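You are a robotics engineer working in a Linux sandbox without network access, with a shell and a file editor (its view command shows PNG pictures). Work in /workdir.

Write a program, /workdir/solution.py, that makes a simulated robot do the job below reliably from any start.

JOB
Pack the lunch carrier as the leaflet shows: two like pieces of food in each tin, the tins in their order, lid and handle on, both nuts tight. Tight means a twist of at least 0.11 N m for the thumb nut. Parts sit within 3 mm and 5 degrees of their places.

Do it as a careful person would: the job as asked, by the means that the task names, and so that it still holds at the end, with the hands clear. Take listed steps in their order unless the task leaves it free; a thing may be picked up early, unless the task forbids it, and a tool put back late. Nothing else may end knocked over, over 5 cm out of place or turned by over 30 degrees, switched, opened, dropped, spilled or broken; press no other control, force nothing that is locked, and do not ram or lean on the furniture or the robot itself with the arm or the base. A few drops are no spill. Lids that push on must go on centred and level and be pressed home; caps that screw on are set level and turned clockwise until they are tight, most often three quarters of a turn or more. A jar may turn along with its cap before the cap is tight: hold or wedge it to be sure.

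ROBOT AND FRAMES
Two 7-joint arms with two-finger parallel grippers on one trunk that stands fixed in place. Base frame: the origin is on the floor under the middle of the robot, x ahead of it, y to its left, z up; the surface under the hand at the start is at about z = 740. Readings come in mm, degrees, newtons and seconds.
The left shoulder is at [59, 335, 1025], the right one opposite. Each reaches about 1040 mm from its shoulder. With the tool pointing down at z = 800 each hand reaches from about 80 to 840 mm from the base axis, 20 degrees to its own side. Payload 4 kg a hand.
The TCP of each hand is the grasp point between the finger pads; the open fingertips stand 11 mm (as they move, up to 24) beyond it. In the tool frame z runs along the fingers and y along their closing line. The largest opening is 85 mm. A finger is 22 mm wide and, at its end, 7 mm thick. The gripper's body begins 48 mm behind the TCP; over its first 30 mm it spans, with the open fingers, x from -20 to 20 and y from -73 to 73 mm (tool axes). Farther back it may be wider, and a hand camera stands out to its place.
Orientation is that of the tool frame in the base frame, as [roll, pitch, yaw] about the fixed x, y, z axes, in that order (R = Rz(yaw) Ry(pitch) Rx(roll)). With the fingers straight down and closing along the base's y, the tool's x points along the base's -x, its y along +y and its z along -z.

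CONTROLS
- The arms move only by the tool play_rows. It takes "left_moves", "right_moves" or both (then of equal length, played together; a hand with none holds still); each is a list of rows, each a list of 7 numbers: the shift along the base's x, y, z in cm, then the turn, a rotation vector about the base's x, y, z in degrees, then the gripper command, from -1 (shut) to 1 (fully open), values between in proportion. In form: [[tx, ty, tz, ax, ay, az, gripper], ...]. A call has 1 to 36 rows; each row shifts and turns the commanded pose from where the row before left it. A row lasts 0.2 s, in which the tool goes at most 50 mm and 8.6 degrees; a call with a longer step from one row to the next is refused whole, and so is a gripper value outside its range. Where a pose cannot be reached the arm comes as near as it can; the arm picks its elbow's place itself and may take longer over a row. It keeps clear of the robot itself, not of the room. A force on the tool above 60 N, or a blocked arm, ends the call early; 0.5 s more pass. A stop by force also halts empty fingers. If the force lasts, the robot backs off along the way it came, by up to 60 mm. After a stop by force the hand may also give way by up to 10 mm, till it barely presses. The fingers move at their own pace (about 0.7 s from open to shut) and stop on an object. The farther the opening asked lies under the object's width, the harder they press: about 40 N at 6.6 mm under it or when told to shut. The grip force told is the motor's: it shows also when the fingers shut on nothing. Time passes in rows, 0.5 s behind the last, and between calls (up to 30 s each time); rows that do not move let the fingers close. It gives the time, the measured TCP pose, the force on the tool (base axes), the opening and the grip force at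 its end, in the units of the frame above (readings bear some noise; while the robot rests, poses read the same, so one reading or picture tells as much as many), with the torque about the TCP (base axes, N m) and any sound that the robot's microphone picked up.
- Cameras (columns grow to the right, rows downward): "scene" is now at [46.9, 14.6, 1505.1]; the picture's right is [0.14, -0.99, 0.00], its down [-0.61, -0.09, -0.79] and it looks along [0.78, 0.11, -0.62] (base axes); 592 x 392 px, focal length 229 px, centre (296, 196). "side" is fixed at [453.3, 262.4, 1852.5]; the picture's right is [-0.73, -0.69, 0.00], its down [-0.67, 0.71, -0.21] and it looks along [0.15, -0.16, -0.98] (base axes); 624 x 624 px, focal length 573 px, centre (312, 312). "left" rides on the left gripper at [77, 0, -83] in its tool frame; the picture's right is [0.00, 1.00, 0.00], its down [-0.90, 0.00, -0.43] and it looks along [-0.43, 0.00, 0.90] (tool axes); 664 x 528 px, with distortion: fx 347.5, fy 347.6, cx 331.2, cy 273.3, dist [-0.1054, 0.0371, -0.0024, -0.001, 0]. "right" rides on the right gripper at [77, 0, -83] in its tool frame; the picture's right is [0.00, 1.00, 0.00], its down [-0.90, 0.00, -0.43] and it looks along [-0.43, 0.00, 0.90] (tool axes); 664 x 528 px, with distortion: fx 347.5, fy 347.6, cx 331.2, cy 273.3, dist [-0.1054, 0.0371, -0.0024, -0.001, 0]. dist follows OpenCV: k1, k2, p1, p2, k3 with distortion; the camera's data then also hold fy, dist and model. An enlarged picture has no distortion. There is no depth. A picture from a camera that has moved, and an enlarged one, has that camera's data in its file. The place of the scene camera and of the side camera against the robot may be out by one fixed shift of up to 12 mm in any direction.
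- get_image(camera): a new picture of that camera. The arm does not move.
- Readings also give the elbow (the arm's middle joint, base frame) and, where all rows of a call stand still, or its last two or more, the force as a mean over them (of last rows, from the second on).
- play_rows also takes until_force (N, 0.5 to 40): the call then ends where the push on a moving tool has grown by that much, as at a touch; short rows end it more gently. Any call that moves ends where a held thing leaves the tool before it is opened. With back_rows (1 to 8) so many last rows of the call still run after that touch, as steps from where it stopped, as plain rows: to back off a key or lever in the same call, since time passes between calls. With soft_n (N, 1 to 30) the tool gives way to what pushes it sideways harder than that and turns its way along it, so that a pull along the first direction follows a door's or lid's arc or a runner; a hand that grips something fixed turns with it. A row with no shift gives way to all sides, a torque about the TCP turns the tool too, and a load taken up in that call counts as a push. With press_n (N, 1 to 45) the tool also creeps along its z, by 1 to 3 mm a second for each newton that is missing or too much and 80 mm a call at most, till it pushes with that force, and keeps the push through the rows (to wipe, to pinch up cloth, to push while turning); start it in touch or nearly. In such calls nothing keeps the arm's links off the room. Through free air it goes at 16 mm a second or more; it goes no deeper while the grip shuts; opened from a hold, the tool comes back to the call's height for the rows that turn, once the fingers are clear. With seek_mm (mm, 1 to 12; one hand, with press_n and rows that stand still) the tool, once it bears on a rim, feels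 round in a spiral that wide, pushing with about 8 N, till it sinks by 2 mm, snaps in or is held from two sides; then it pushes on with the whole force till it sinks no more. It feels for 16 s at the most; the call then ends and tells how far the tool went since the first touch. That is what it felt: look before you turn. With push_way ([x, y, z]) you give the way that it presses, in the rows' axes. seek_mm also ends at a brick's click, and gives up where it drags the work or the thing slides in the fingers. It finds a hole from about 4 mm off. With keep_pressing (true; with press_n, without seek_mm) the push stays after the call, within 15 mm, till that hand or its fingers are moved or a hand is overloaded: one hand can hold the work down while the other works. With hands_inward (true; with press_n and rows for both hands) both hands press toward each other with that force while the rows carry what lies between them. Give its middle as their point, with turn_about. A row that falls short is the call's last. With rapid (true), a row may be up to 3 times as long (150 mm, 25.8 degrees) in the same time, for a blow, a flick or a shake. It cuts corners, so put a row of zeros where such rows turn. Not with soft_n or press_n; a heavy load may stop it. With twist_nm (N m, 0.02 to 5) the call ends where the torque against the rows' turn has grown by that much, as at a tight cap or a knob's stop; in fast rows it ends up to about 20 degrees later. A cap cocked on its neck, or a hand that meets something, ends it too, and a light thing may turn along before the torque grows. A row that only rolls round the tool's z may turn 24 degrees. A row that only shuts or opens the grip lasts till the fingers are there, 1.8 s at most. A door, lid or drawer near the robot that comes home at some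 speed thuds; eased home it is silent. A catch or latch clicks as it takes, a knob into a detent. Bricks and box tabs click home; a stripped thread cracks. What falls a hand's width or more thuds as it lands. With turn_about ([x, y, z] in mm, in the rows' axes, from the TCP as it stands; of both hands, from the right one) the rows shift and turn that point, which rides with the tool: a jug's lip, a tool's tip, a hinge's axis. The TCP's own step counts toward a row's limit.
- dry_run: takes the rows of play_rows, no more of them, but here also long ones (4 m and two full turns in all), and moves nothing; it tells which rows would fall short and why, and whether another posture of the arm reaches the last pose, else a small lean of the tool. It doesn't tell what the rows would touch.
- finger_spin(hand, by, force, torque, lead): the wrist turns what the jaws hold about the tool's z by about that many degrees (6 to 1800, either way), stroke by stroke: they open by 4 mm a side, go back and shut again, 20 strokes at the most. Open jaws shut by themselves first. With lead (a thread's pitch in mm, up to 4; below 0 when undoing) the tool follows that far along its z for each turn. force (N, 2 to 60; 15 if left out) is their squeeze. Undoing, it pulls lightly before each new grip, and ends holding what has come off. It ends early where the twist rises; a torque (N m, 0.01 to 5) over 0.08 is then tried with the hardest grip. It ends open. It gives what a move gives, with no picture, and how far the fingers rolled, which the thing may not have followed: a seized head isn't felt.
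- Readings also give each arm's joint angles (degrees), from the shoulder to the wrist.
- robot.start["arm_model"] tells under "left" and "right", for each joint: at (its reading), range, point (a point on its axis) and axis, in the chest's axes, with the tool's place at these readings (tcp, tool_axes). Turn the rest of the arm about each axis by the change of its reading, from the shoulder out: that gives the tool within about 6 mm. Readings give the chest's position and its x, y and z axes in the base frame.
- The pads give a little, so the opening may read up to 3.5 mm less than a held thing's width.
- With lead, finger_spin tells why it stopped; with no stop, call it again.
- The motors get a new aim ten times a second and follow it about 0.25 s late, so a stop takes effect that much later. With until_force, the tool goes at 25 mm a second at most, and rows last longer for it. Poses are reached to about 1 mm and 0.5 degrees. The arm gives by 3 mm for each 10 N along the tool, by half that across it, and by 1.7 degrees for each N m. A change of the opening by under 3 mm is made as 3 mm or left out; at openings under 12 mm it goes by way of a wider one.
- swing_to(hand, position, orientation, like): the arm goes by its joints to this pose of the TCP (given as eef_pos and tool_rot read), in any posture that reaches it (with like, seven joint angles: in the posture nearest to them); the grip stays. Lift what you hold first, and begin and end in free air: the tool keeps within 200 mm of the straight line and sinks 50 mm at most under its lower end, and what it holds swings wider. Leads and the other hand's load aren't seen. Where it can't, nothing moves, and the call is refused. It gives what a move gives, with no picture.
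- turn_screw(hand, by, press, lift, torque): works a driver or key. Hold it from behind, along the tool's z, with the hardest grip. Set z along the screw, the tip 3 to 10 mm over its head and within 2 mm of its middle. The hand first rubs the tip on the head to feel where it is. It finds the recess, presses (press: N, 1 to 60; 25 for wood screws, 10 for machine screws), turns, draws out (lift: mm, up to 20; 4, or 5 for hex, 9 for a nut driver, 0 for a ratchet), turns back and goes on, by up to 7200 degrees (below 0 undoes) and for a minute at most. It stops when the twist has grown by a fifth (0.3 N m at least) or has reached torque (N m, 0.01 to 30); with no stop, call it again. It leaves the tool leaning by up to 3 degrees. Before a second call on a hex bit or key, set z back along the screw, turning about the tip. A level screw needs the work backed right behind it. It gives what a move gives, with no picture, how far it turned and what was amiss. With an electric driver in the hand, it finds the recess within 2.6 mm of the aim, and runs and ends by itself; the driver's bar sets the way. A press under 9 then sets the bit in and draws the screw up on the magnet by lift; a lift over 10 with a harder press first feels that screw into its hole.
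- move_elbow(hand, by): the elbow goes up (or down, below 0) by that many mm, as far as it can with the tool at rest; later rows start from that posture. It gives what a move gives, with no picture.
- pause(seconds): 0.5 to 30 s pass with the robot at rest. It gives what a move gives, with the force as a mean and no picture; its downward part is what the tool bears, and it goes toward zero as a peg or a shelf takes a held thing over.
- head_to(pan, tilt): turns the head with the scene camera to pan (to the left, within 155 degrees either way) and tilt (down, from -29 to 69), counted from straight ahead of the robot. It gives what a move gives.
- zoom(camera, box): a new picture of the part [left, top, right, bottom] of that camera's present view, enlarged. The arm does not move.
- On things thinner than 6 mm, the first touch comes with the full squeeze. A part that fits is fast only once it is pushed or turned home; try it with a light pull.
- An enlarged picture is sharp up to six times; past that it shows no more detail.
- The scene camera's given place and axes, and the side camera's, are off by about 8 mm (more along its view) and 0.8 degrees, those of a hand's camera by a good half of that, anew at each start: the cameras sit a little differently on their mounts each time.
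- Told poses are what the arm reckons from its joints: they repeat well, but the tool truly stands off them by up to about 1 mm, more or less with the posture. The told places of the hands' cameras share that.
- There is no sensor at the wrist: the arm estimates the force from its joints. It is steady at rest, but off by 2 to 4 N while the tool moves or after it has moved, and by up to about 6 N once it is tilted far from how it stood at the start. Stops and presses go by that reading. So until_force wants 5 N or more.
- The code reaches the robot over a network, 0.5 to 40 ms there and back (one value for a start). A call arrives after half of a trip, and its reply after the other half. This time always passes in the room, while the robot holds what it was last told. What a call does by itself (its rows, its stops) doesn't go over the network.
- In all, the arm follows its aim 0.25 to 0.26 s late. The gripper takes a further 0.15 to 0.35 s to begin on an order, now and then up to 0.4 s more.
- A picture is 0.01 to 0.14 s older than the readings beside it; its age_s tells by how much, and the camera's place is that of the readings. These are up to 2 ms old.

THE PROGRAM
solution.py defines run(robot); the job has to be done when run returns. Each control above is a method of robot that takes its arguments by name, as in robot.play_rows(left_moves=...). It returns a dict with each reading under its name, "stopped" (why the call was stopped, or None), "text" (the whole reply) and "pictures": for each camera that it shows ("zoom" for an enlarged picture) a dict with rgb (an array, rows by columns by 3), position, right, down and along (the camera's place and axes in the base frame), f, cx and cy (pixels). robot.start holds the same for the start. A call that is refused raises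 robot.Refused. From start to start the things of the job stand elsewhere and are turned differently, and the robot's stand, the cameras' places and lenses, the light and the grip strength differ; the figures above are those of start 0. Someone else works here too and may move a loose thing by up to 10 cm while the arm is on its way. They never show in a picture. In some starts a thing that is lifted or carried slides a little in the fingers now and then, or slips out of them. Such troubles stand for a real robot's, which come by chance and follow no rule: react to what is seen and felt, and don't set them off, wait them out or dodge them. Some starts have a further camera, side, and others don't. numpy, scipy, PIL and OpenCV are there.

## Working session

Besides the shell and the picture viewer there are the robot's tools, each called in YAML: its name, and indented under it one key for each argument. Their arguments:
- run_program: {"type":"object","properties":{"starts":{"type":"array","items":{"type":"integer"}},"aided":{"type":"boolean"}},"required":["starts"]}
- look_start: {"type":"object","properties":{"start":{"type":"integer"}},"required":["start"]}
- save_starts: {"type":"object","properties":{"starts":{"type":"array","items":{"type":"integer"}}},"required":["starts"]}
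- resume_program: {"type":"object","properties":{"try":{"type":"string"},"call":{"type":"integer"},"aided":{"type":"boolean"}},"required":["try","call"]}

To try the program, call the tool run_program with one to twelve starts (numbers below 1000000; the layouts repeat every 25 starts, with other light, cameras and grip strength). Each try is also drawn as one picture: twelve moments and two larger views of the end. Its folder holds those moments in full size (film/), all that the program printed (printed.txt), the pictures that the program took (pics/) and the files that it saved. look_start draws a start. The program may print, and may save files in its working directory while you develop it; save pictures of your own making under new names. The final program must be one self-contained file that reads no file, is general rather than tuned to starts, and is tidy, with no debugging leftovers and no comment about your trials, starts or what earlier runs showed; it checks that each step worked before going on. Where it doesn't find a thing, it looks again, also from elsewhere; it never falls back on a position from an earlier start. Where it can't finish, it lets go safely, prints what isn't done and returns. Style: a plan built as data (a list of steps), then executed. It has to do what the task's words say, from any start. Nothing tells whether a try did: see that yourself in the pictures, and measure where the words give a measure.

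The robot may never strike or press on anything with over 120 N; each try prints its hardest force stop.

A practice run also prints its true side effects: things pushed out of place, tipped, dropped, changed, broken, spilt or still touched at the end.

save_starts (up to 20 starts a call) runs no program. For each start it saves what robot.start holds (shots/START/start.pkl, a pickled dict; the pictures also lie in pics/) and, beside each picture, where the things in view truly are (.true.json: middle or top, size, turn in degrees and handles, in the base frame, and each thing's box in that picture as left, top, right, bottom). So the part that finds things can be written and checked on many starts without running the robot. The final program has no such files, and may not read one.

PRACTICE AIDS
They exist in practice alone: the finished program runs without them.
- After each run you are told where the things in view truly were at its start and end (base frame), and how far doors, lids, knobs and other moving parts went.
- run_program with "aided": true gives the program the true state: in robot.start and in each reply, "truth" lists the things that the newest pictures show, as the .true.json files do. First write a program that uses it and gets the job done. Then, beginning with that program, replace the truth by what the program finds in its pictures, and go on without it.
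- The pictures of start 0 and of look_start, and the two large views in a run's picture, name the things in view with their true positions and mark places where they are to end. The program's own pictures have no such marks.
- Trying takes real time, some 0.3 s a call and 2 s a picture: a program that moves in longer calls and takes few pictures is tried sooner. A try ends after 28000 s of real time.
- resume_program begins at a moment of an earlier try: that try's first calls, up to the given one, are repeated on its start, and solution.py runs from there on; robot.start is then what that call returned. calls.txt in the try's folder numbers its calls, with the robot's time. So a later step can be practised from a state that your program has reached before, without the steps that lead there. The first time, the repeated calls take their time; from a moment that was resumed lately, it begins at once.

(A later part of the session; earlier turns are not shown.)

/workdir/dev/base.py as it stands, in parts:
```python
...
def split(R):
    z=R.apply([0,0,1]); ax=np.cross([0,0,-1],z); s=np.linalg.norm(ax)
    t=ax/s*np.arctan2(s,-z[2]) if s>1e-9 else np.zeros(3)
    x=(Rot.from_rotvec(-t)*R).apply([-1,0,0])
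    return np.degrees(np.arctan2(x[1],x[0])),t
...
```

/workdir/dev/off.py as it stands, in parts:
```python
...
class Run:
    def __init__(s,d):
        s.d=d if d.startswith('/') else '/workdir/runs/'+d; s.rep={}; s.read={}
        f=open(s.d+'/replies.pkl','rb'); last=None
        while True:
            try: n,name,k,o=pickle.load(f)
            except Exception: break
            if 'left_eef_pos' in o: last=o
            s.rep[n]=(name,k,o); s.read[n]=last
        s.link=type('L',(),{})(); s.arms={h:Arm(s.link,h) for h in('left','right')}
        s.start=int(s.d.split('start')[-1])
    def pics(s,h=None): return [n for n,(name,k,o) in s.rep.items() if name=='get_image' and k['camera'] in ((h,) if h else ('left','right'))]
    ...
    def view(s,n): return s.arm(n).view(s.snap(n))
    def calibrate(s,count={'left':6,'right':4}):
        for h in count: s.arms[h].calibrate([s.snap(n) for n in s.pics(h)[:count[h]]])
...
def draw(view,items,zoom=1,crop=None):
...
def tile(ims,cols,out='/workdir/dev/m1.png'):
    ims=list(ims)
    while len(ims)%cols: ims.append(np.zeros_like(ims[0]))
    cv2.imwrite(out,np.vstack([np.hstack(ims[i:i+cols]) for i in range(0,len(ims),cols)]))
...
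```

run_program:
  starts: [26,28,30,32,34,36,38,40,42,44]

```text
start 26: the program ran to its end; ended at 39 s after 24 calls; force stops 0; side effects: none; picture: runs/020_start26/film.png
truly, at the start (base frame, mm): carrier frame middle [721.0, 180.0, 813.0], turned -61.0 degrees; green tin middle [574.0, 401.0, 760.0], turned -85.0 degrees; stuffed vine leaf middle [555.0, -178.0, 755.0], turned -12.0 degrees; stuffed vine leaf middle [629.0, -30.0, 755.0], turned 28.0 degrees; red tin middle [690.0, 658.0, 760.0], turned -162.0 degrees; kibbeh dome middle [560.0, -28.0, 757.0], turned -92.0 degrees; kibbeh dome middle [627.0, -105.0, 757.0], turned 68.0 degrees; yellow tin middle [747.0, 434.0, 760.0], turned -108.0 degrees; semolina biscuit middle [557.0, -103.0, 755.0], turned -52.0 degrees; semolina biscuit middle [625.0, -180.0, 755.0], turned 108.0 degrees; carrier lid middle [849.0, -28.0, 754.0], turned -88.0 degrees; carrier handle middle [848.0, -189.0, 771.0], turned -164.0 degrees; thumb nut middle [576.0, 101.0, 748.0], turned -66.0 degrees; thumb nut middle [556.0, 171.0, 748.0], turned 121.0 degrees; blue platter middle [592.0, -104.0, 746.0], turned -92.0 degrees
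truly, at the end (base frame, mm): carrier frame middle [721.0, 180.0, 813.0], turned -61.0 degrees; green tin middle [574.0, 401.0, 760.0], turned -85.0 degrees; stuffed vine leaf middle [555.0, -178.0, 755.0], turned -12.0 degrees; stuffed vine leaf middle [629.0, -30.0, 755.0], turned 28.0 degrees; red tin middle [690.0, 658.0, 760.0], turned -162.0 degrees; kibbeh dome middle [560.0, -28.0, 757.0], turned -92.0 degrees; kibbeh dome middle [627.0, -105.0, 757.0], turned 68.0 degrees; yellow tin middle [747.0, 434.0, 760.0], turned -108.0 degrees; semolina biscuit middle [557.0, -103.0, 755.0], turned -52.0 degrees; semolina biscuit middle [625.0, -180.0, 755.0], turned 108.0 degrees; carrier lid middle [849.0, -28.0, 754.0], turned -88.0 degrees; carrier handle middle [848.0, -189.0, 771.0], turned -164.0 degrees; thumb nut middle [576.0, 101.0, 748.0], turned -66.0 degrees; thumb nut middle [556.0, 171.0, 748.0], turned 121.0 degrees

start 28: the program ran to its end; ended at 40 s after 24 calls; force stops 0; side effects: none; picture: runs/020_start28/film.png
truly, at the start (base frame, mm): carrier frame middle [779.0, 191.0, 813.0], turned -168.0 degrees; green tin middle [580.0, 438.0, 760.0], turned -86.0 degrees; stuffed vine leaf middle [608.0, -140.0, 755.0], turned 1.0 degrees; stuffed vine leaf middle [649.0, 20.0, 755.0], turned 41.0 degrees; red tin middle [709.0, 641.0, 760.0], turned 149.0 degrees; kibbeh dome middle [581.0, 7.0, 757.0], turned -79.0 degrees; kibbeh dome middle [663.0, -54.0, 757.0], turned 81.0 degrees; yellow tin middle [788.0, 422.0, 760.0], turned -88.0 degrees; semolina biscuit middle [594.0, -67.0, 755.0], turned -39.0 degrees; semolina biscuit middle [677.0, -128.0, 755.0], turned 121.0 degrees; carrier lid middle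 [841.0, 2.0, 754.0], turned -145.0 degrees; carrier handle middle [625.0, -253.0, 771.0], turned 169.0 degrees; thumb nut middle [619.0, 134.0, 748.0], turned 92.0 degrees; thumb nut middle [595.0, 263.0, 748.0], turned -7.0 degrees; blue platter middle [629.0, -60.0, 746.0], turned -79.0 degrees
truly, at the end (base frame, mm): carrier frame middle [779.0, 191.0, 813.0], turned -168.0 degrees; green tin middle [580.0, 438.0, 760.0], turned -86.0 degrees; stuffed vine leaf middle [608.0, -140.0, 755.0], turned 1.0 degrees; stuffed vine leaf middle [649.0, 20.0, 755.0], turned 41.0 degrees; red tin middle [709.0, 641.0, 760.0], turned 149.0 degrees; kibbeh dome middle [581.0, 7.0, 757.0], turned -79.0 degrees; kibbeh dome middle [663.0, -54.0, 757.0], turned 81.0 degrees; yellow tin middle [788.0, 422.0, 760.0], turned -88.0 degrees; semolina biscuit middle [594.0, -67.0, 755.0], turned -39.0 degrees; semolina biscuit middle [677.0, -128.0, 755.0], turned 121.0 degrees; carrier lid middle [841.0, 2.0, 754.0], turned -145.0 degrees; carrier handle middle [625.0, -253.0, 771.0], turned 169.0 degrees; thumb nut middle [619.0, 134.0, 748.0], turned 92.0 degrees; thumb nut middle [595.0, 263.0, 748.0], turned -7.0 degrees

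start 30: the program ran to its end; ended at 40 s after 24 calls; force stops 0; side effects: none; picture: runs/020_start30/film.png
truly, at the start (base frame, mm): carrier frame middle [734.0, 169.0, 813.0], turned -8.0 degrees; green tin middle [600.0, 350.0, 760.0], turned -87.0 degrees; stuffed vine leaf middle [569.0, -179.0, 755.0], turned -4.0 degrees; stuffed vine leaf middle [624.0, -23.0, 755.0], turned 36.0 degrees; red tin middle [694.0, 558.0, 760.0], turned 95.0 degrees; kibbeh dome middle [554.0, -30.0, 757.0], turned -84.0 degrees; kibbeh dome middle [632.0, -97.0, 757.0], turned 76.0 degrees; yellow tin middle [775.0, 353.0, 760.0], turned -80.0 degrees; semolina biscuit middle [562.0, -104.0, 755.0], turned -44.0 degrees; semolina biscuit middle [639.0, -172.0, 755.0], turned 116.0 degrees; carrier lid middle [783.0, -51.0, 754.0], turned 165.0 degrees; carrier handle middle [639.0, -301.0, 771.0], turned 9.0 degrees; thumb nut middle [577.0, 521.0, 748.0], turned -162.0 degrees; thumb nut middle [738.0, -161.0, 748.0], turned -42.0 degrees; blue platter middle [597.0, -101.0, 746.0], turned -84.0 degrees
truly, at the end (base frame, mm): carrier frame middle [734.0, 169.0, 813.0], turned -8.0 degrees; green tin middle [600.0, 350.0, 760.0], turned -87.0 degrees; stuffed vine leaf middle [569.0, -179.0, 755.0], turned -4.0 degrees; stuffed vine leaf middle [624.0, -23.0, 755.0], turned 36.0 degrees; red tin middle [694.0, 558.0, 760.0], turned 95.0 degrees; kibbeh dome middle [554.0, -30.0, 757.0], turned -84.0 degrees; kibbeh dome middle [632.0, -97.0, 757.0], turned 76.0 degrees; yellow tin middle [775.0, 353.0, 760.0], turned -80.0 degrees; semolina biscuit middle [562.0, -104.0, 755.0], turned -44.0 degrees; semolina biscuit middle [639.0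, -172.0, 755.0], turned 116.0 degrees; carrier lid middle [783.0, -51.0, 754.0], turned 165.0 degrees; carrier handle middle [639.0, -301.0, 771.0], turned 9.0 degrees; thumb nut middle [577.0, 521.0, 748.0], turned -162.0 degrees; thumb nut middle [738.0, -161.0, 748.0], turned -42.0 degrees

start 32: the program ran to its end; ended at 39 s after 24 calls; force stops 0; side effects: none; picture: runs/020_start32/film.png
truly, at the start (base frame, mm): carrier frame middle [626.0, 124.0, 813.0], turned -178.0 degrees; green tin middle [559.0, 377.0, 760.0], turned 2.0 degrees; stuffed vine leaf middle [502.0, -238.0, 755.0], turned -16.0 degrees; stuffed vine leaf middle [588.0, -96.0, 755.0], turned 24.0 degrees; red tin middle [750.0, 505.0, 760.0], turned -89.0 degrees; kibbeh dome middle [518.0, -89.0, 757.0], turned -96.0 degrees; kibbeh dome middle [580.0, -171.0, 757.0], turned 64.0 degrees; yellow tin middle [735.0, 294.0, 760.0], turned -94.0 degrees; semolina biscuit middle [510.0, -163.0, 755.0], turned -56.0 degrees; semolina biscuit middle [571.0, -245.0, 755.0], turned 104.0 degrees; carrier lid middle [726.0, -34.0, 754.0], turned -171.0 degrees; carrier handle middle [780.0, -308.0, 771.0], turned 50.0 degrees; thumb nut middle [494.0, 49.0, 748.0], turned -84.0 degrees; thumb nut middle [797.0, 135.0, 748.0], turned 59.0 degrees; blue platter middle [545.0, -167.0, 746.0], turned -96.0 degrees
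truly, at the end (base frame, mm): carrier frame middle [626.0, 124.0, 813.0], turned -178.0 degrees; green tin middle [559.0, 377.0, 760.0], turned 2.0 degrees; stuffed vine leaf middle [502.0, -238.0, 755.0], turned -16.0 degrees; stuffed vine leaf middle [588.0, -96.0, 755.0], turned 24.0 degrees; red tin middle [750.0, 505.0, 760.0], turned -89.0 degrees; kibbeh dome middle [518.0, -89.0, 757.0], turned -96.0 degrees; kibbeh dome middle [580.0, -171.0, 757.0], turned 64.0 degrees; yellow tin middle [735.0, 294.0, 760.0], turned -94.0 degrees; semolina biscuit middle [510.0, -163.0, 755.0], turned -56.0 degrees; semolina biscuit middle [571.0, -245.0, 755.0], turned 104.0 degrees; carrier lid middle [726.0, -34.0, 754.0], turned -171.0 degrees; carrier handle middle [780.0, -308.0, 771.0], turned 50.0 degrees; thumb nut middle [494.0, 49.0, 748.0], turned -84.0 degrees; thumb nut middle [797.0, 135.0, 748.0], turned 59.0 degrees; blue platter middle [545.0, -167.0, 746.0], turned -96.0 degrees

start 34: the program ran to its end; ended at 40 s after 24 calls; force stops 0; side effects: none; picture: runs/020_start34/film.png
truly, at the start (base frame, mm): carrier frame middle [683.0, 192.0, 813.0], turned -87.0 degrees; green tin middle [504.0, 419.0, 760.0], turned 89.0 degrees; stuffed vine leaf middle [519.0, -152.0, 755.0], turned -6.0 degrees; stuffed vine leaf middle [578.0, 3.0, 755.0], turned 34.0 degrees; red tin middle [688.0, 624.0, 760.0], turned 128.0 degrees; kibbeh dome middle [508.0, -2.0, 757.0], turned -86.0 degrees; kibbeh dome middle [583.0, -72.0, 757.0], turned 74.0 degrees; yellow tin middle [693.0, 411.0, 760.0], turned -89.0 degrees; semolina biscuit middle [513.0, -77.0, 755.0], turned -46.0 degrees; semolina biscuit middle [588.0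, -147.0, 755.0], turned 114.0 degrees; carrier lid middle [773.0, -6.0, 754.0], turned -41.0 degrees; carrier handle middle [813.0, -185.0, 771.0], turned -167.0 degrees; thumb nut middle [821.0, 240.0, 748.0], turned -16.0 degrees; thumb nut middle [521.0, 197.0, 748.0], turned -43.0 degrees; blue platter middle [548.0, -74.0, 746.0], turned -86.0 degrees
truly, at the end (base frame, mm): carrier frame middle [683.0, 192.0, 813.0], turned -87.0 degrees; green tin middle [504.0, 419.0, 760.0], turned 89.0 degrees; stuffed vine leaf middle [519.0, -152.0, 755.0], turned -6.0 degrees; stuffed vine leaf middle [578.0, 3.0, 755.0], turned 34.0 degrees; red tin middle [688.0, 624.0, 760.0], turned 128.0 degrees; kibbeh dome middle [508.0, -2.0, 757.0], turned -86.0 degrees; kibbeh dome middle [583.0, -72.0, 757.0], turned 74.0 degrees; yellow tin middle [693.0, 411.0, 760.0], turned -89.0 degrees; semolina biscuit middle [513.0, -77.0, 755.0], turned -46.0 degrees; semolina biscuit middle [588.0, -147.0, 755.0], turned 114.0 degrees; carrier lid middle [773.0, -6.0, 754.0], turned -41.0 degrees; carrier handle middle [813.0, -185.0, 771.0], turned -167.0 degrees; thumb nut middle [821.0, 240.0, 748.0], turned -16.0 degrees; thumb nut middle [521.0, 197.0, 748.0], turned -43.0 degrees

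start 36: the program ran to its end; ended at 40 s after 24 calls; force stops 0; side effects: none; picture: runs/020_start36/film.png
truly, at the start (base frame, mm): carrier frame middle [712.0, 98.0, 813.0], turned 79.0 degrees; green tin middle [566.0, 296.0, 760.0], turned -87.0 degrees; stuffed vine leaf middle [517.0, -271.0, 755.0], turned -8.0 degrees; stuffed vine leaf middle [582.0, -119.0, 755.0], turned 32.0 degrees; red tin middle [716.0, 503.0, 760.0], turned 71.0 degrees; kibbeh dome middle [512.0, -121.0, 757.0], turned -88.0 degrees; kibbeh dome middle [584.0, -194.0, 757.0], turned 72.0 degrees; yellow tin middle [779.0, 299.0, 760.0], turned -90.0 degrees; semolina biscuit middle [515.0, -196.0, 755.0], turned -48.0 degrees; semolina biscuit middle [587.0, -269.0, 755.0], turned 112.0 degrees; carrier lid middle [728.0, -139.0, 754.0], turned -91.0 degrees; carrier handle middle [745.0, -286.0, 771.0], turned -28.0 degrees; thumb nut middle [602.0, 142.0, 748.0], turned -153.0 degrees; thumb nut middle [468.0, 157.0, 748.0], turned -78.0 degrees; blue platter middle [549.0, -195.0, 746.0], turned -88.0 degrees
truly, at the end (base frame, mm): carrier frame middle [712.0, 98.0, 813.0], turned 79.0 degrees; green tin middle [566.0, 296.0, 760.0], turned -87.0 degrees; stuffed vine leaf middle [517.0, -271.0, 755.0], turned -8.0 degrees; stuffed vine leaf middle [582.0, -119.0, 755.0], turned 32.0 degrees; red tin middle [716.0, 503.0, 760.0], turned 71.0 degrees; kibbeh dome middle [512.0, -121.0, 757.0], turned -88.0 degrees; kibbeh dome middle [584.0, -194.0, 757.0], turned 72.0 degrees; yellow tin middle [779.0, 299.0, 760.0], turned -90.0 degrees; semolina biscuit middle [515.0, -196.0, 755.0], turned -48.0 degrees; semolina biscuit middle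 [587.0, -269.0, 755.0], turned 112.0 degrees; carrier lid middle [728.0, -139.0, 754.0], turned -91.0 degrees; carrier handle middle [745.0, -286.0, 771.0], turned -28.0 degrees; thumb nut middle [602.0, 142.0, 748.0], turned -153.0 degrees; thumb nut middle [468.0, 157.0, 748.0], turned -78.0 degrees; blue platter middle [549.0, -195.0, 746.0], turned -88.0 degrees

start 38: the program ran to its end; ended at 41 s after 24 calls; force stops 0; side effects: none; picture: runs/020_start38/film.png
truly, at the start (base frame, mm): carrier frame middle [669.0, 133.0, 813.0], turned 12.0 degrees; green tin middle [534.0, 384.0, 760.0], turned -91.0 degrees; stuffed vine leaf middle [514.0, -208.0, 755.0], turned -16.0 degrees; stuffed vine leaf middle [598.0, -65.0, 755.0], turned 24.0 degrees; red tin middle [750.0, 567.0, 760.0], turned 63.0 degrees; kibbeh dome middle [528.0, -59.0, 757.0], turned -96.0 degrees; kibbeh dome middle [591.0, -140.0, 757.0], turned 64.0 degrees; yellow tin middle [783.0, 341.0, 760.0], turned -111.0 degrees; semolina biscuit middle [521.0, -133.0, 755.0], turned -56.0 degrees; semolina biscuit middle [583.0, -215.0, 755.0], turned 104.0 degrees; carrier lid middle [733.0, -37.0, 754.0], turned -88.0 degrees; carrier handle middle [878.0, -207.0, 771.0], turned 81.0 degrees; thumb nut middle [648.0, 369.0, 748.0], turned -90.0 degrees; thumb nut middle [477.0, 89.0, 748.0], turned 46.0 degrees; blue platter middle [556.0, -137.0, 746.0], turned -96.0 degrees
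truly, at the end (base frame, mm): carrier frame middle [669.0, 133.0, 813.0], turned 12.0 degrees; green tin middle [534.0, 384.0, 760.0], turned -91.0 degrees; stuffed vine leaf middle [514.0, -208.0, 755.0], turned -16.0 degrees; stuffed vine leaf middle [598.0, -65.0, 755.0], turned 24.0 degrees; red tin middle [750.0, 567.0, 760.0], turned 63.0 degrees; kibbeh dome middle [528.0, -59.0, 757.0], turned -96.0 degrees; kibbeh dome middle [591.0, -140.0, 757.0], turned 64.0 degrees; yellow tin middle [783.0, 341.0, 760.0], turned -111.0 degrees; semolina biscuit middle [521.0, -133.0, 755.0], turned -56.0 degrees; semolina biscuit middle [583.0, -215.0, 755.0], turned 104.0 degrees; carrier lid middle [733.0, -37.0, 754.0], turned -88.0 degrees; carrier handle middle [878.0, -207.0, 771.0], turned 81.0 degrees; thumb nut middle [648.0, 369.0, 748.0], turned -90.0 degrees; thumb nut middle [477.0, 89.0, 748.0], turned 46.0 degrees; blue platter middle [556.0, -137.0, 746.0], turned -96.0 degrees

start 40: the program ran to its end; ended at 40 s after 24 calls; force stops 0; side effects: none; picture: runs/020_start40/film.png
truly, at the start (base frame, mm): carrier frame middle [685.0, 150.0, 813.0], turned -90.0 degrees; green tin middle [535.0, 357.0, 760.0], turned -88.0 degrees; stuffed vine leaf middle [514.0, -161.0, 755.0], turned -17.0 degrees; stuffed vine leaf middle [601.0, -20.0, 755.0], turned 23.0 degrees; red tin middle [628.0, 585.0, 760.0], turned 78.0 degrees; kibbeh dome middle [531.0, -12.0, 757.0], turned -97.0 degrees; kibbeh dome middle [592.0, -95.0, 757.0], turned 63.0 degrees; yellow tin middle [751.0, 378.0, 760.0], turned -102.0 degrees; semolina biscuit middle [523.0, -86.0, 755.0], turned -57.0 degrees; semolina biscuit middle [584.0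, -169.0, 755.0], turned 103.0 degrees; carrier lid middle [777.0, -71.0, 754.0], turned 94.0 degrees; carrier handle middle [731.0, -344.0, 771.0], turned 127.0 degrees; thumb nut middle [549.0, 161.0, 748.0], turned 15.0 degrees; thumb nut middle [814.0, 53.0, 748.0], turned 170.0 degrees; blue platter middle [557.0, -91.0, 746.0], turned -97.0 degrees
truly, at the end (base frame, mm): carrier frame middle [685.0, 150.0, 813.0], turned -90.0 degrees; green tin middle [535.0, 357.0, 760.0], turned -88.0 degrees; stuffed vine leaf middle [514.0, -161.0, 755.0], turned -17.0 degrees; stuffed vine leaf middle [601.0, -20.0, 755.0], turned 23.0 degrees; red tin middle [628.0, 585.0, 760.0], turned 78.0 degrees; kibbeh dome middle [531.0, -12.0, 757.0], turned -97.0 degrees; kibbeh dome middle [592.0, -95.0, 757.0], turned 63.0 degrees; yellow tin middle [751.0, 378.0, 760.0], turned -102.0 degrees; semolina biscuit middle [523.0, -86.0, 755.0], turned -57.0 degrees; semolina biscuit middle [584.0, -169.0, 755.0], turned 103.0 degrees; carrier lid middle [777.0, -71.0, 754.0], turned 94.0 degrees; carrier handle middle [731.0, -344.0, 771.0], turned 127.0 degrees; thumb nut middle [549.0, 161.0, 748.0], turned 15.0 degrees; thumb nut middle [814.0, 53.0, 748.0], turned 170.0 degrees

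start 42: the program ran to its end; ended at 40 s after 24 calls; force stops 0; side effects: none; picture: runs/020_start42/film.png
truly, at the start (base frame, mm): carrier frame middle [690.0, 190.0, 813.0], turned 176.0 degrees; green tin middle [611.0, 449.0, 760.0], turned -94.0 degrees; stuffed vine leaf middle [550.0, -162.0, 755.0], turned -15.0 degrees; stuffed vine leaf middle [632.0, -18.0, 755.0], turned 25.0 degrees; red tin middle [797.0, 691.0, 760.0], turned -157.0 degrees; kibbeh dome middle [562.0, -12.0, 757.0], turned -95.0 degrees; kibbeh dome middle [626.0, -93.0, 757.0], turned 65.0 degrees; yellow tin middle [825.0, 392.0, 760.0], turned -89.0 degrees; semolina biscuit middle [556.0, -87.0, 755.0], turned -55.0 degrees; semolina biscuit middle [620.0, -168.0, 755.0], turned 105.0 degrees; carrier lid middle [804.0, -8.0, 754.0], turned 9.0 degrees; carrier handle middle [675.0, -271.0, 771.0], turned 7.0 degrees; thumb nut middle [711.0, 307.0, 748.0], turned -99.0 degrees; thumb nut middle [645.0, 301.0, 748.0], turned -166.0 degrees; blue platter middle [591.0, -90.0, 746.0], turned -95.0 degrees
truly, at the end (base frame, mm): carrier frame middle [690.0, 190.0, 813.0], turned 176.0 degrees; green tin middle [611.0, 449.0, 760.0], turned -94.0 degrees; stuffed vine leaf middle [550.0, -162.0, 755.0], turned -15.0 degrees; stuffed vine leaf middle [632.0, -18.0, 755.0], turned 25.0 degrees; red tin middle [797.0, 691.0, 760.0], turned -157.0 degrees; kibbeh dome middle [562.0, -12.0, 757.0], turned -95.0 degrees; kibbeh dome middle [626.0, -93.0, 757.0], turned 65.0 degrees; yellow tin middle [825.0, 392.0, 760.0], turned -89.0 degrees; semolina biscuit middle [556.0, -87.0, 755.0], turned -55.0 degrees; semolina biscuit middle [620.0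, -168.0, 755.0], turned 105.0 degrees; carrier lid middle [804.0, -8.0, 754.0], turned 9.0 degrees; carrier handle middle [675.0, -271.0, 771.0], turned 7.0 degrees; thumb nut middle [711.0, 307.0, 748.0], turned -99.0 degrees; thumb nut middle [645.0, 301.0, 748.0], turned -166.0 degrees

start 44: the program ran to its end; ended at 40 s after 24 calls; force stops 0; side effects: none; picture: runs/020_start44/film.png
truly, at the start (base frame, mm): carrier frame middle [712.0, 221.0, 813.0], turned 177.0 degrees; green tin middle [540.0, 354.0, 760.0], turned -88.0 degrees; stuffed vine leaf middle [519.0, -84.0, 755.0], turned -8.0 degrees; stuffed vine leaf middle [583.0, 69.0, 755.0], turned 32.0 degrees; red tin middle [668.0, 656.0, 760.0], turned -104.0 degrees; kibbeh dome middle [513.0, 66.0, 757.0], turned -88.0 degrees; kibbeh dome middle [586.0, -6.0, 757.0], turned 72.0 degrees; yellow tin middle [784.0, 397.0, 760.0], turned -100.0 degrees; semolina biscuit middle [516.0, -9.0, 755.0], turned -48.0 degrees; semolina biscuit middle [589.0, -81.0, 755.0], turned 112.0 degrees; carrier lid middle [753.0, -14.0, 754.0], turned -87.0 degrees; carrier handle middle [750.0, -209.0, 771.0], turned 53.0 degrees; thumb nut middle [592.0, 205.0, 748.0], turned -14.0 degrees; thumb nut middle [661.0, 376.0, 748.0], turned 29.0 degrees; blue platter middle [551.0, -8.0, 746.0], turned -88.0 degrees
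truly, at the end (base frame, mm): carrier frame middle [712.0, 221.0, 813.0], turned 177.0 degrees; green tin middle [540.0, 354.0, 760.0], turned -88.0 degrees; stuffed vine leaf middle [519.0, -84.0, 755.0], turned -8.0 degrees; stuffed vine leaf middle [583.0, 69.0, 755.0], turned 32.0 degrees; red tin middle [668.0, 656.0, 760.0], turned -104.0 degrees; kibbeh dome middle [513.0, 66.0, 757.0], turned -88.0 degrees; kibbeh dome middle [586.0, -6.0, 757.0], turned 72.0 degrees; yellow tin middle [784.0, 397.0, 760.0], turned -100.0 degrees; semolina biscuit middle [516.0, -9.0, 755.0], turned -48.0 degrees; semolina biscuit middle [589.0, -81.0, 755.0], turned 112.0 degrees; carrier lid middle [753.0, -14.0, 754.0], turned -87.0 degrees; carrier handle middle [750.0, -209.0, 771.0], turned 53.0 degrees; thumb nut middle [592.0, 205.0, 748.0], turned -14.0 degrees; thumb nut middle [661.0, 376.0, 748.0], turned 29.0 degrees
```

```bash
cd /workdir/dev; export OMP_NUM_THREADS=1; grep -h '^left\|^right' ../runs/020_start*/log.txt | tr '\n' ';'; cat > t2.py <<'E'
from off import *
ims=[]
for st,k in((42,4),(28,6),(38,8),(30,2),(40,0),(34,9)):
    r=Run(f'020_start{st}'); r.calibrate(); v=r.view(r.pics()[k]); ims.append(draw(v,[]))
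tile(ims,3)
E
python3 t2.py
```

```text
right [ 74.9   2.2 -75. ] [ 0.1 -0.2  0.1];left [ 73.5   2.3 -81.7] [ 0.7  0.2 -0.3];right [ 75.3  -3.9 -85.2] [ 0.1  0.2 -0.4];left [ 78.6   1.4 -80.6] [-0.3  0.1  0.2];right [ 76.3  -0.6 -75.5] [-0.1 -0.4 -0.2];left [ 80.6   1.8 -86. ] [ 0.5 -0.2  0.2];right [ 79.6  -1.7 -81.5] [-0.5 -0.1  0. ];left [ 75.7   8.7 -86.1] [ 0.3 -0.1  0.2];right [ 73.3  -0.4 -74.7] [ 0.4 -0.2  0.2];left [ 78.    2.5 -77.5] [-0.7  0.   0.4];right [ 77.4  -0.9 -87.4] [-0.2 -0.5 -0.1];left [ 79.1   4.9 -85.3] [-0.3  0.4 -0.5];right [ 75.7   1.  -84.1] [ 0.1 -0.4  0.4];left [ 77.3  -0.2 -74. ] [ 0.  -0.1 -0.2];right [ 74.1   0.7 -84. ] [-0.2  0.1 -0. ];left [ 75.9   0.  -83.3] [0.1 0.1 0.2];right [ 74.8  -0.9 -80.1] [0.  0.4 0.2];left [ 74.2   3.6 -83.9] [-0.2  0.1 -0.2];right [ 75.2   0.8 -83. ] [ 0.1  0.3 -0.4];left [ 73.5  -4.1 -79.4] [ 0.1 -0.2 -0.1];[ WARN:0@0.199] global loadsave.cpp:275 findDecoder imread_('/workdir/runs/020_start42/pics/013_left.png'): can't open/read file: check file path/integrity
Traceback (most recent call last):
  File "/workdir/dev/t2.py", line 4, in <module>
    r=Run(f'020_start{st}'); r.calibrate(); v=r.view(r.pics()[k]); ims.append(draw(v,[]))
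                             ~~~~~~~~~~~^^
  File "/workdir/dev/off.py", line 26, in calibrate
    for h in count: s.arms[h].calibrate([s.snap(n) for n in s.pics(h)[:count[h]]])
                                         ~~~~~~^^^
  File "/workdir/dev/off.py", line 23, in snap
    s.link.readings=s.read[n]; s.link.call=lambda *a,**k: s.reply(n); return s.arm(n).snap()
                                                                             ~~~~~~~~~~~~~^^
  File "sol", line 592, in snap
  File "/workdir/dev/off.py", line 23, in <lambda>
    s.link.readings=s.read[n]; s.link.call=lambda *a,**k: s.reply(n); return s.arm(n).snap()
                                                          ~~~~~~~^^^
  File "/workdir/dev/off.py", line 19, in reply
    name,k,o=s.rep[n]; o=dict(o); o['pictures']={c:dict(p,rgb=cv2.imread(f'{s.d}/pics/{n:03d}_{c}.png')[...,::-1].copy()) for c,p in o['pictures'].items()} if n else {}
                                                              ~~~~~~~~~~~~~~~~~~~~~~~~~~~~~~~~~~~~~~~~~^^^^^^^^^^
TypeError: 'NoneType' object is not subscriptable
```

View /workdir/dev/m1.png

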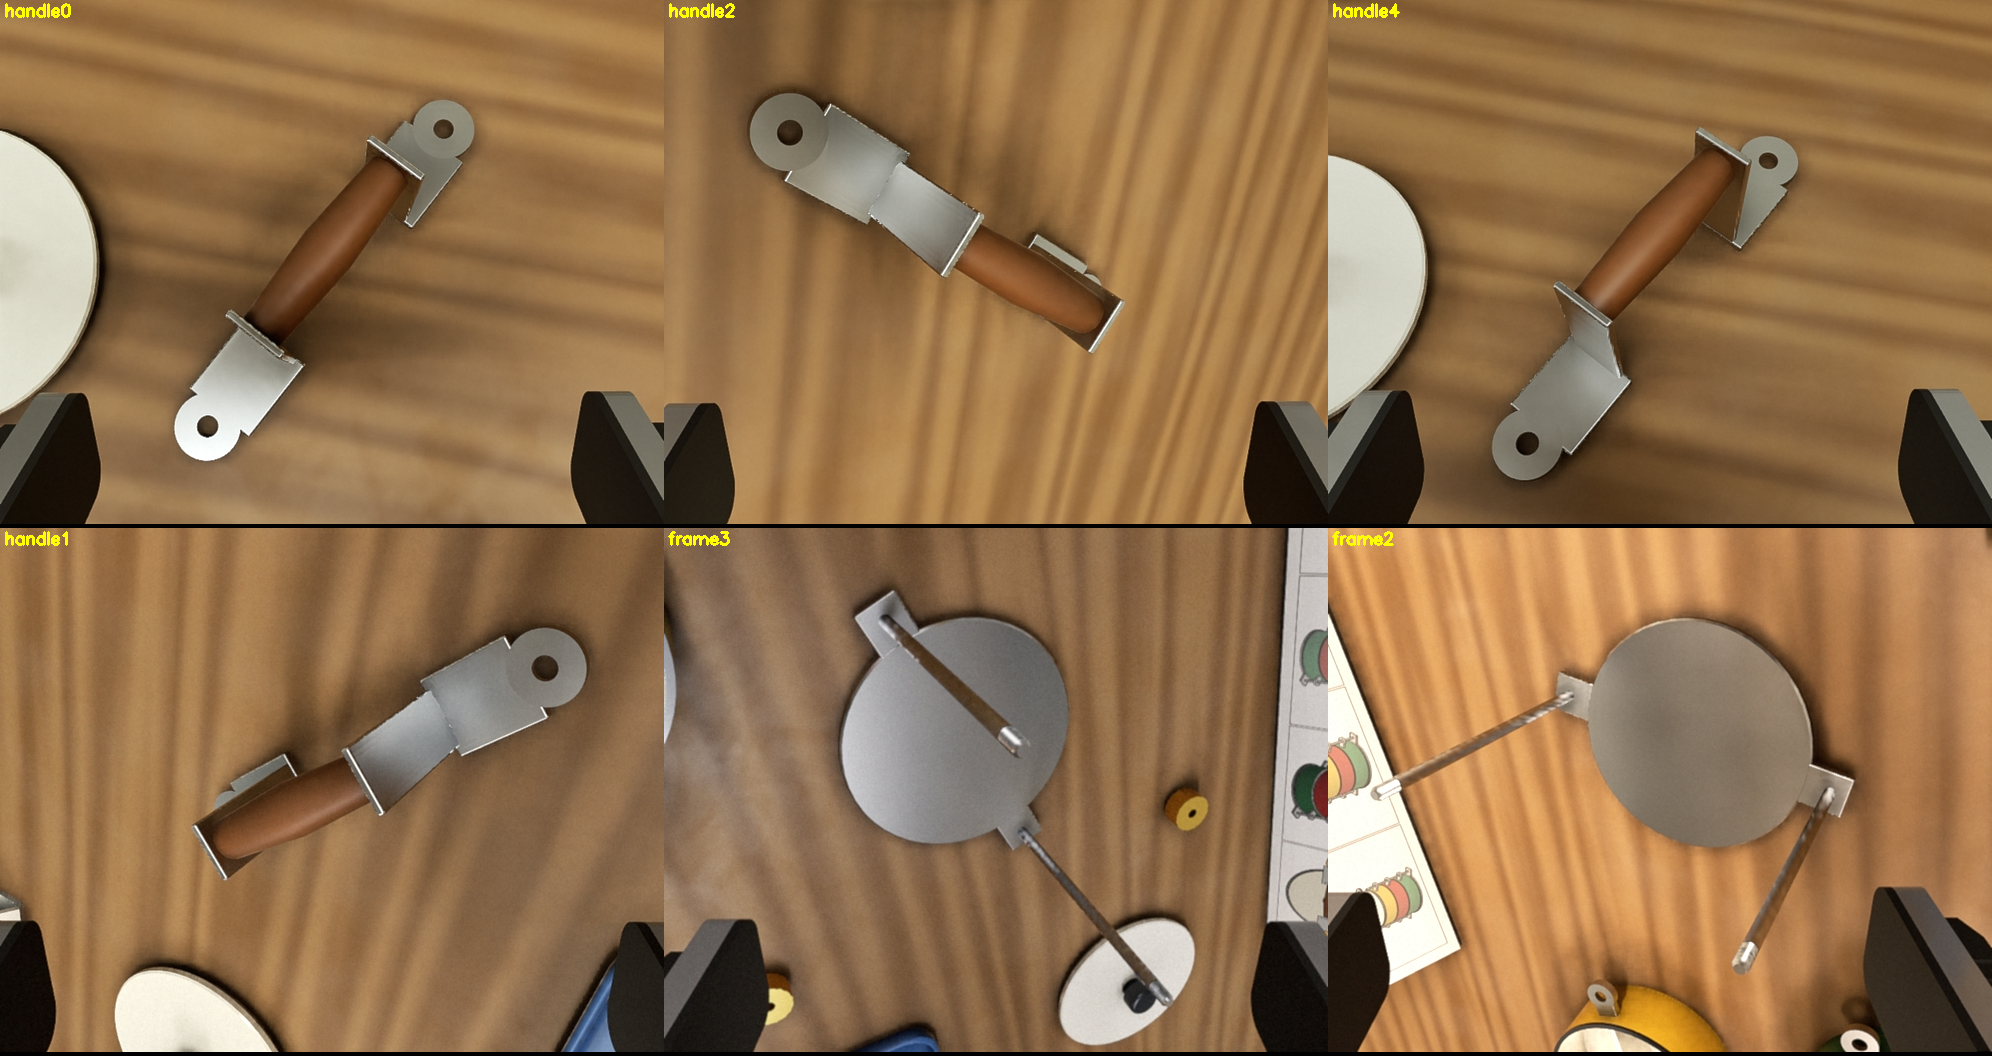

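```bash
cd /workdir/dev; ls ../runs/020_start42/pics | tr '\n' ' '; cat ../runs/020_start42/calls.txt | tr '\n' ';'; wc -l ../src/p[0-9]*
```

```text
000_left.json 000_left.png 000_right.json 000_right.png 000_scene.json 000_scene.png 000_side.json 000_side.png 006_right.json 006_right.png 008_right.json 008_right.png 011_right.json 011_right.png 013_right.json 013_right.png 017_left.json 017_left.png 019_left.json 019_left.png 021_left.json 021_left.png 024_left.json 024_left.png 026_left.json 026_left.png 028_left.json 028_left.png 1 7.4 s swing_to;2 14.6 s swing_to;3 16.3 s play_rows;4 16.4 s get_image;5 18.1 s play_rows;6 18.1 s get_image;7 20.2 s play_rows;8 20.2 s get_image;9 22.0 s play_rows;10 22.0 s get_image;11 25.0 s play_rows;12 26.8 s play_rows;13 26.8 s get_image;14 28.7 s play_rows;15 28.7 s get_image;16 30.5 s play_rows;17 30.5 s get_image;18 32.5 s play_rows;19 32.5 s get_image;20 34.4 s play_rows;21 34.5 s get_image;22 36.4 s play_rows;23 36.4 s get_image;24 39.5 s play_rows;   23 ../src/p0_head.py
   79 ../src/p1_poses.py
  165 ../src/p2_shapes.py
  177 ../src/p3_vision.py
  170 ../src/p4_arm.py
  614 total
```

```bash
cd /workdir/dev; export OMP_NUM_THREADS=1; python3 - <<'E'
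s=open('off.py').read()
s=s.replace("        s.start=int(","        fs=sorted((f for f in glob.glob(s.d+'/pics/*.png') if not os.path.basename(f).startswith('000')),key=lambda f:int(os.path.basename(f).split('_')[0])); s.file=dict(zip([n for n in s.rep if n and s.rep[n][2]['pictures']],fs))\n        s.start=int(")
s=s.replace("cv2.imread(f'{s.d}/pics/{n:03d}_{c}.png')","cv2.imread(s.file[n])")
open('off.py','w').write(s)
E
python3 t2.py
```

```text
(no output)
```

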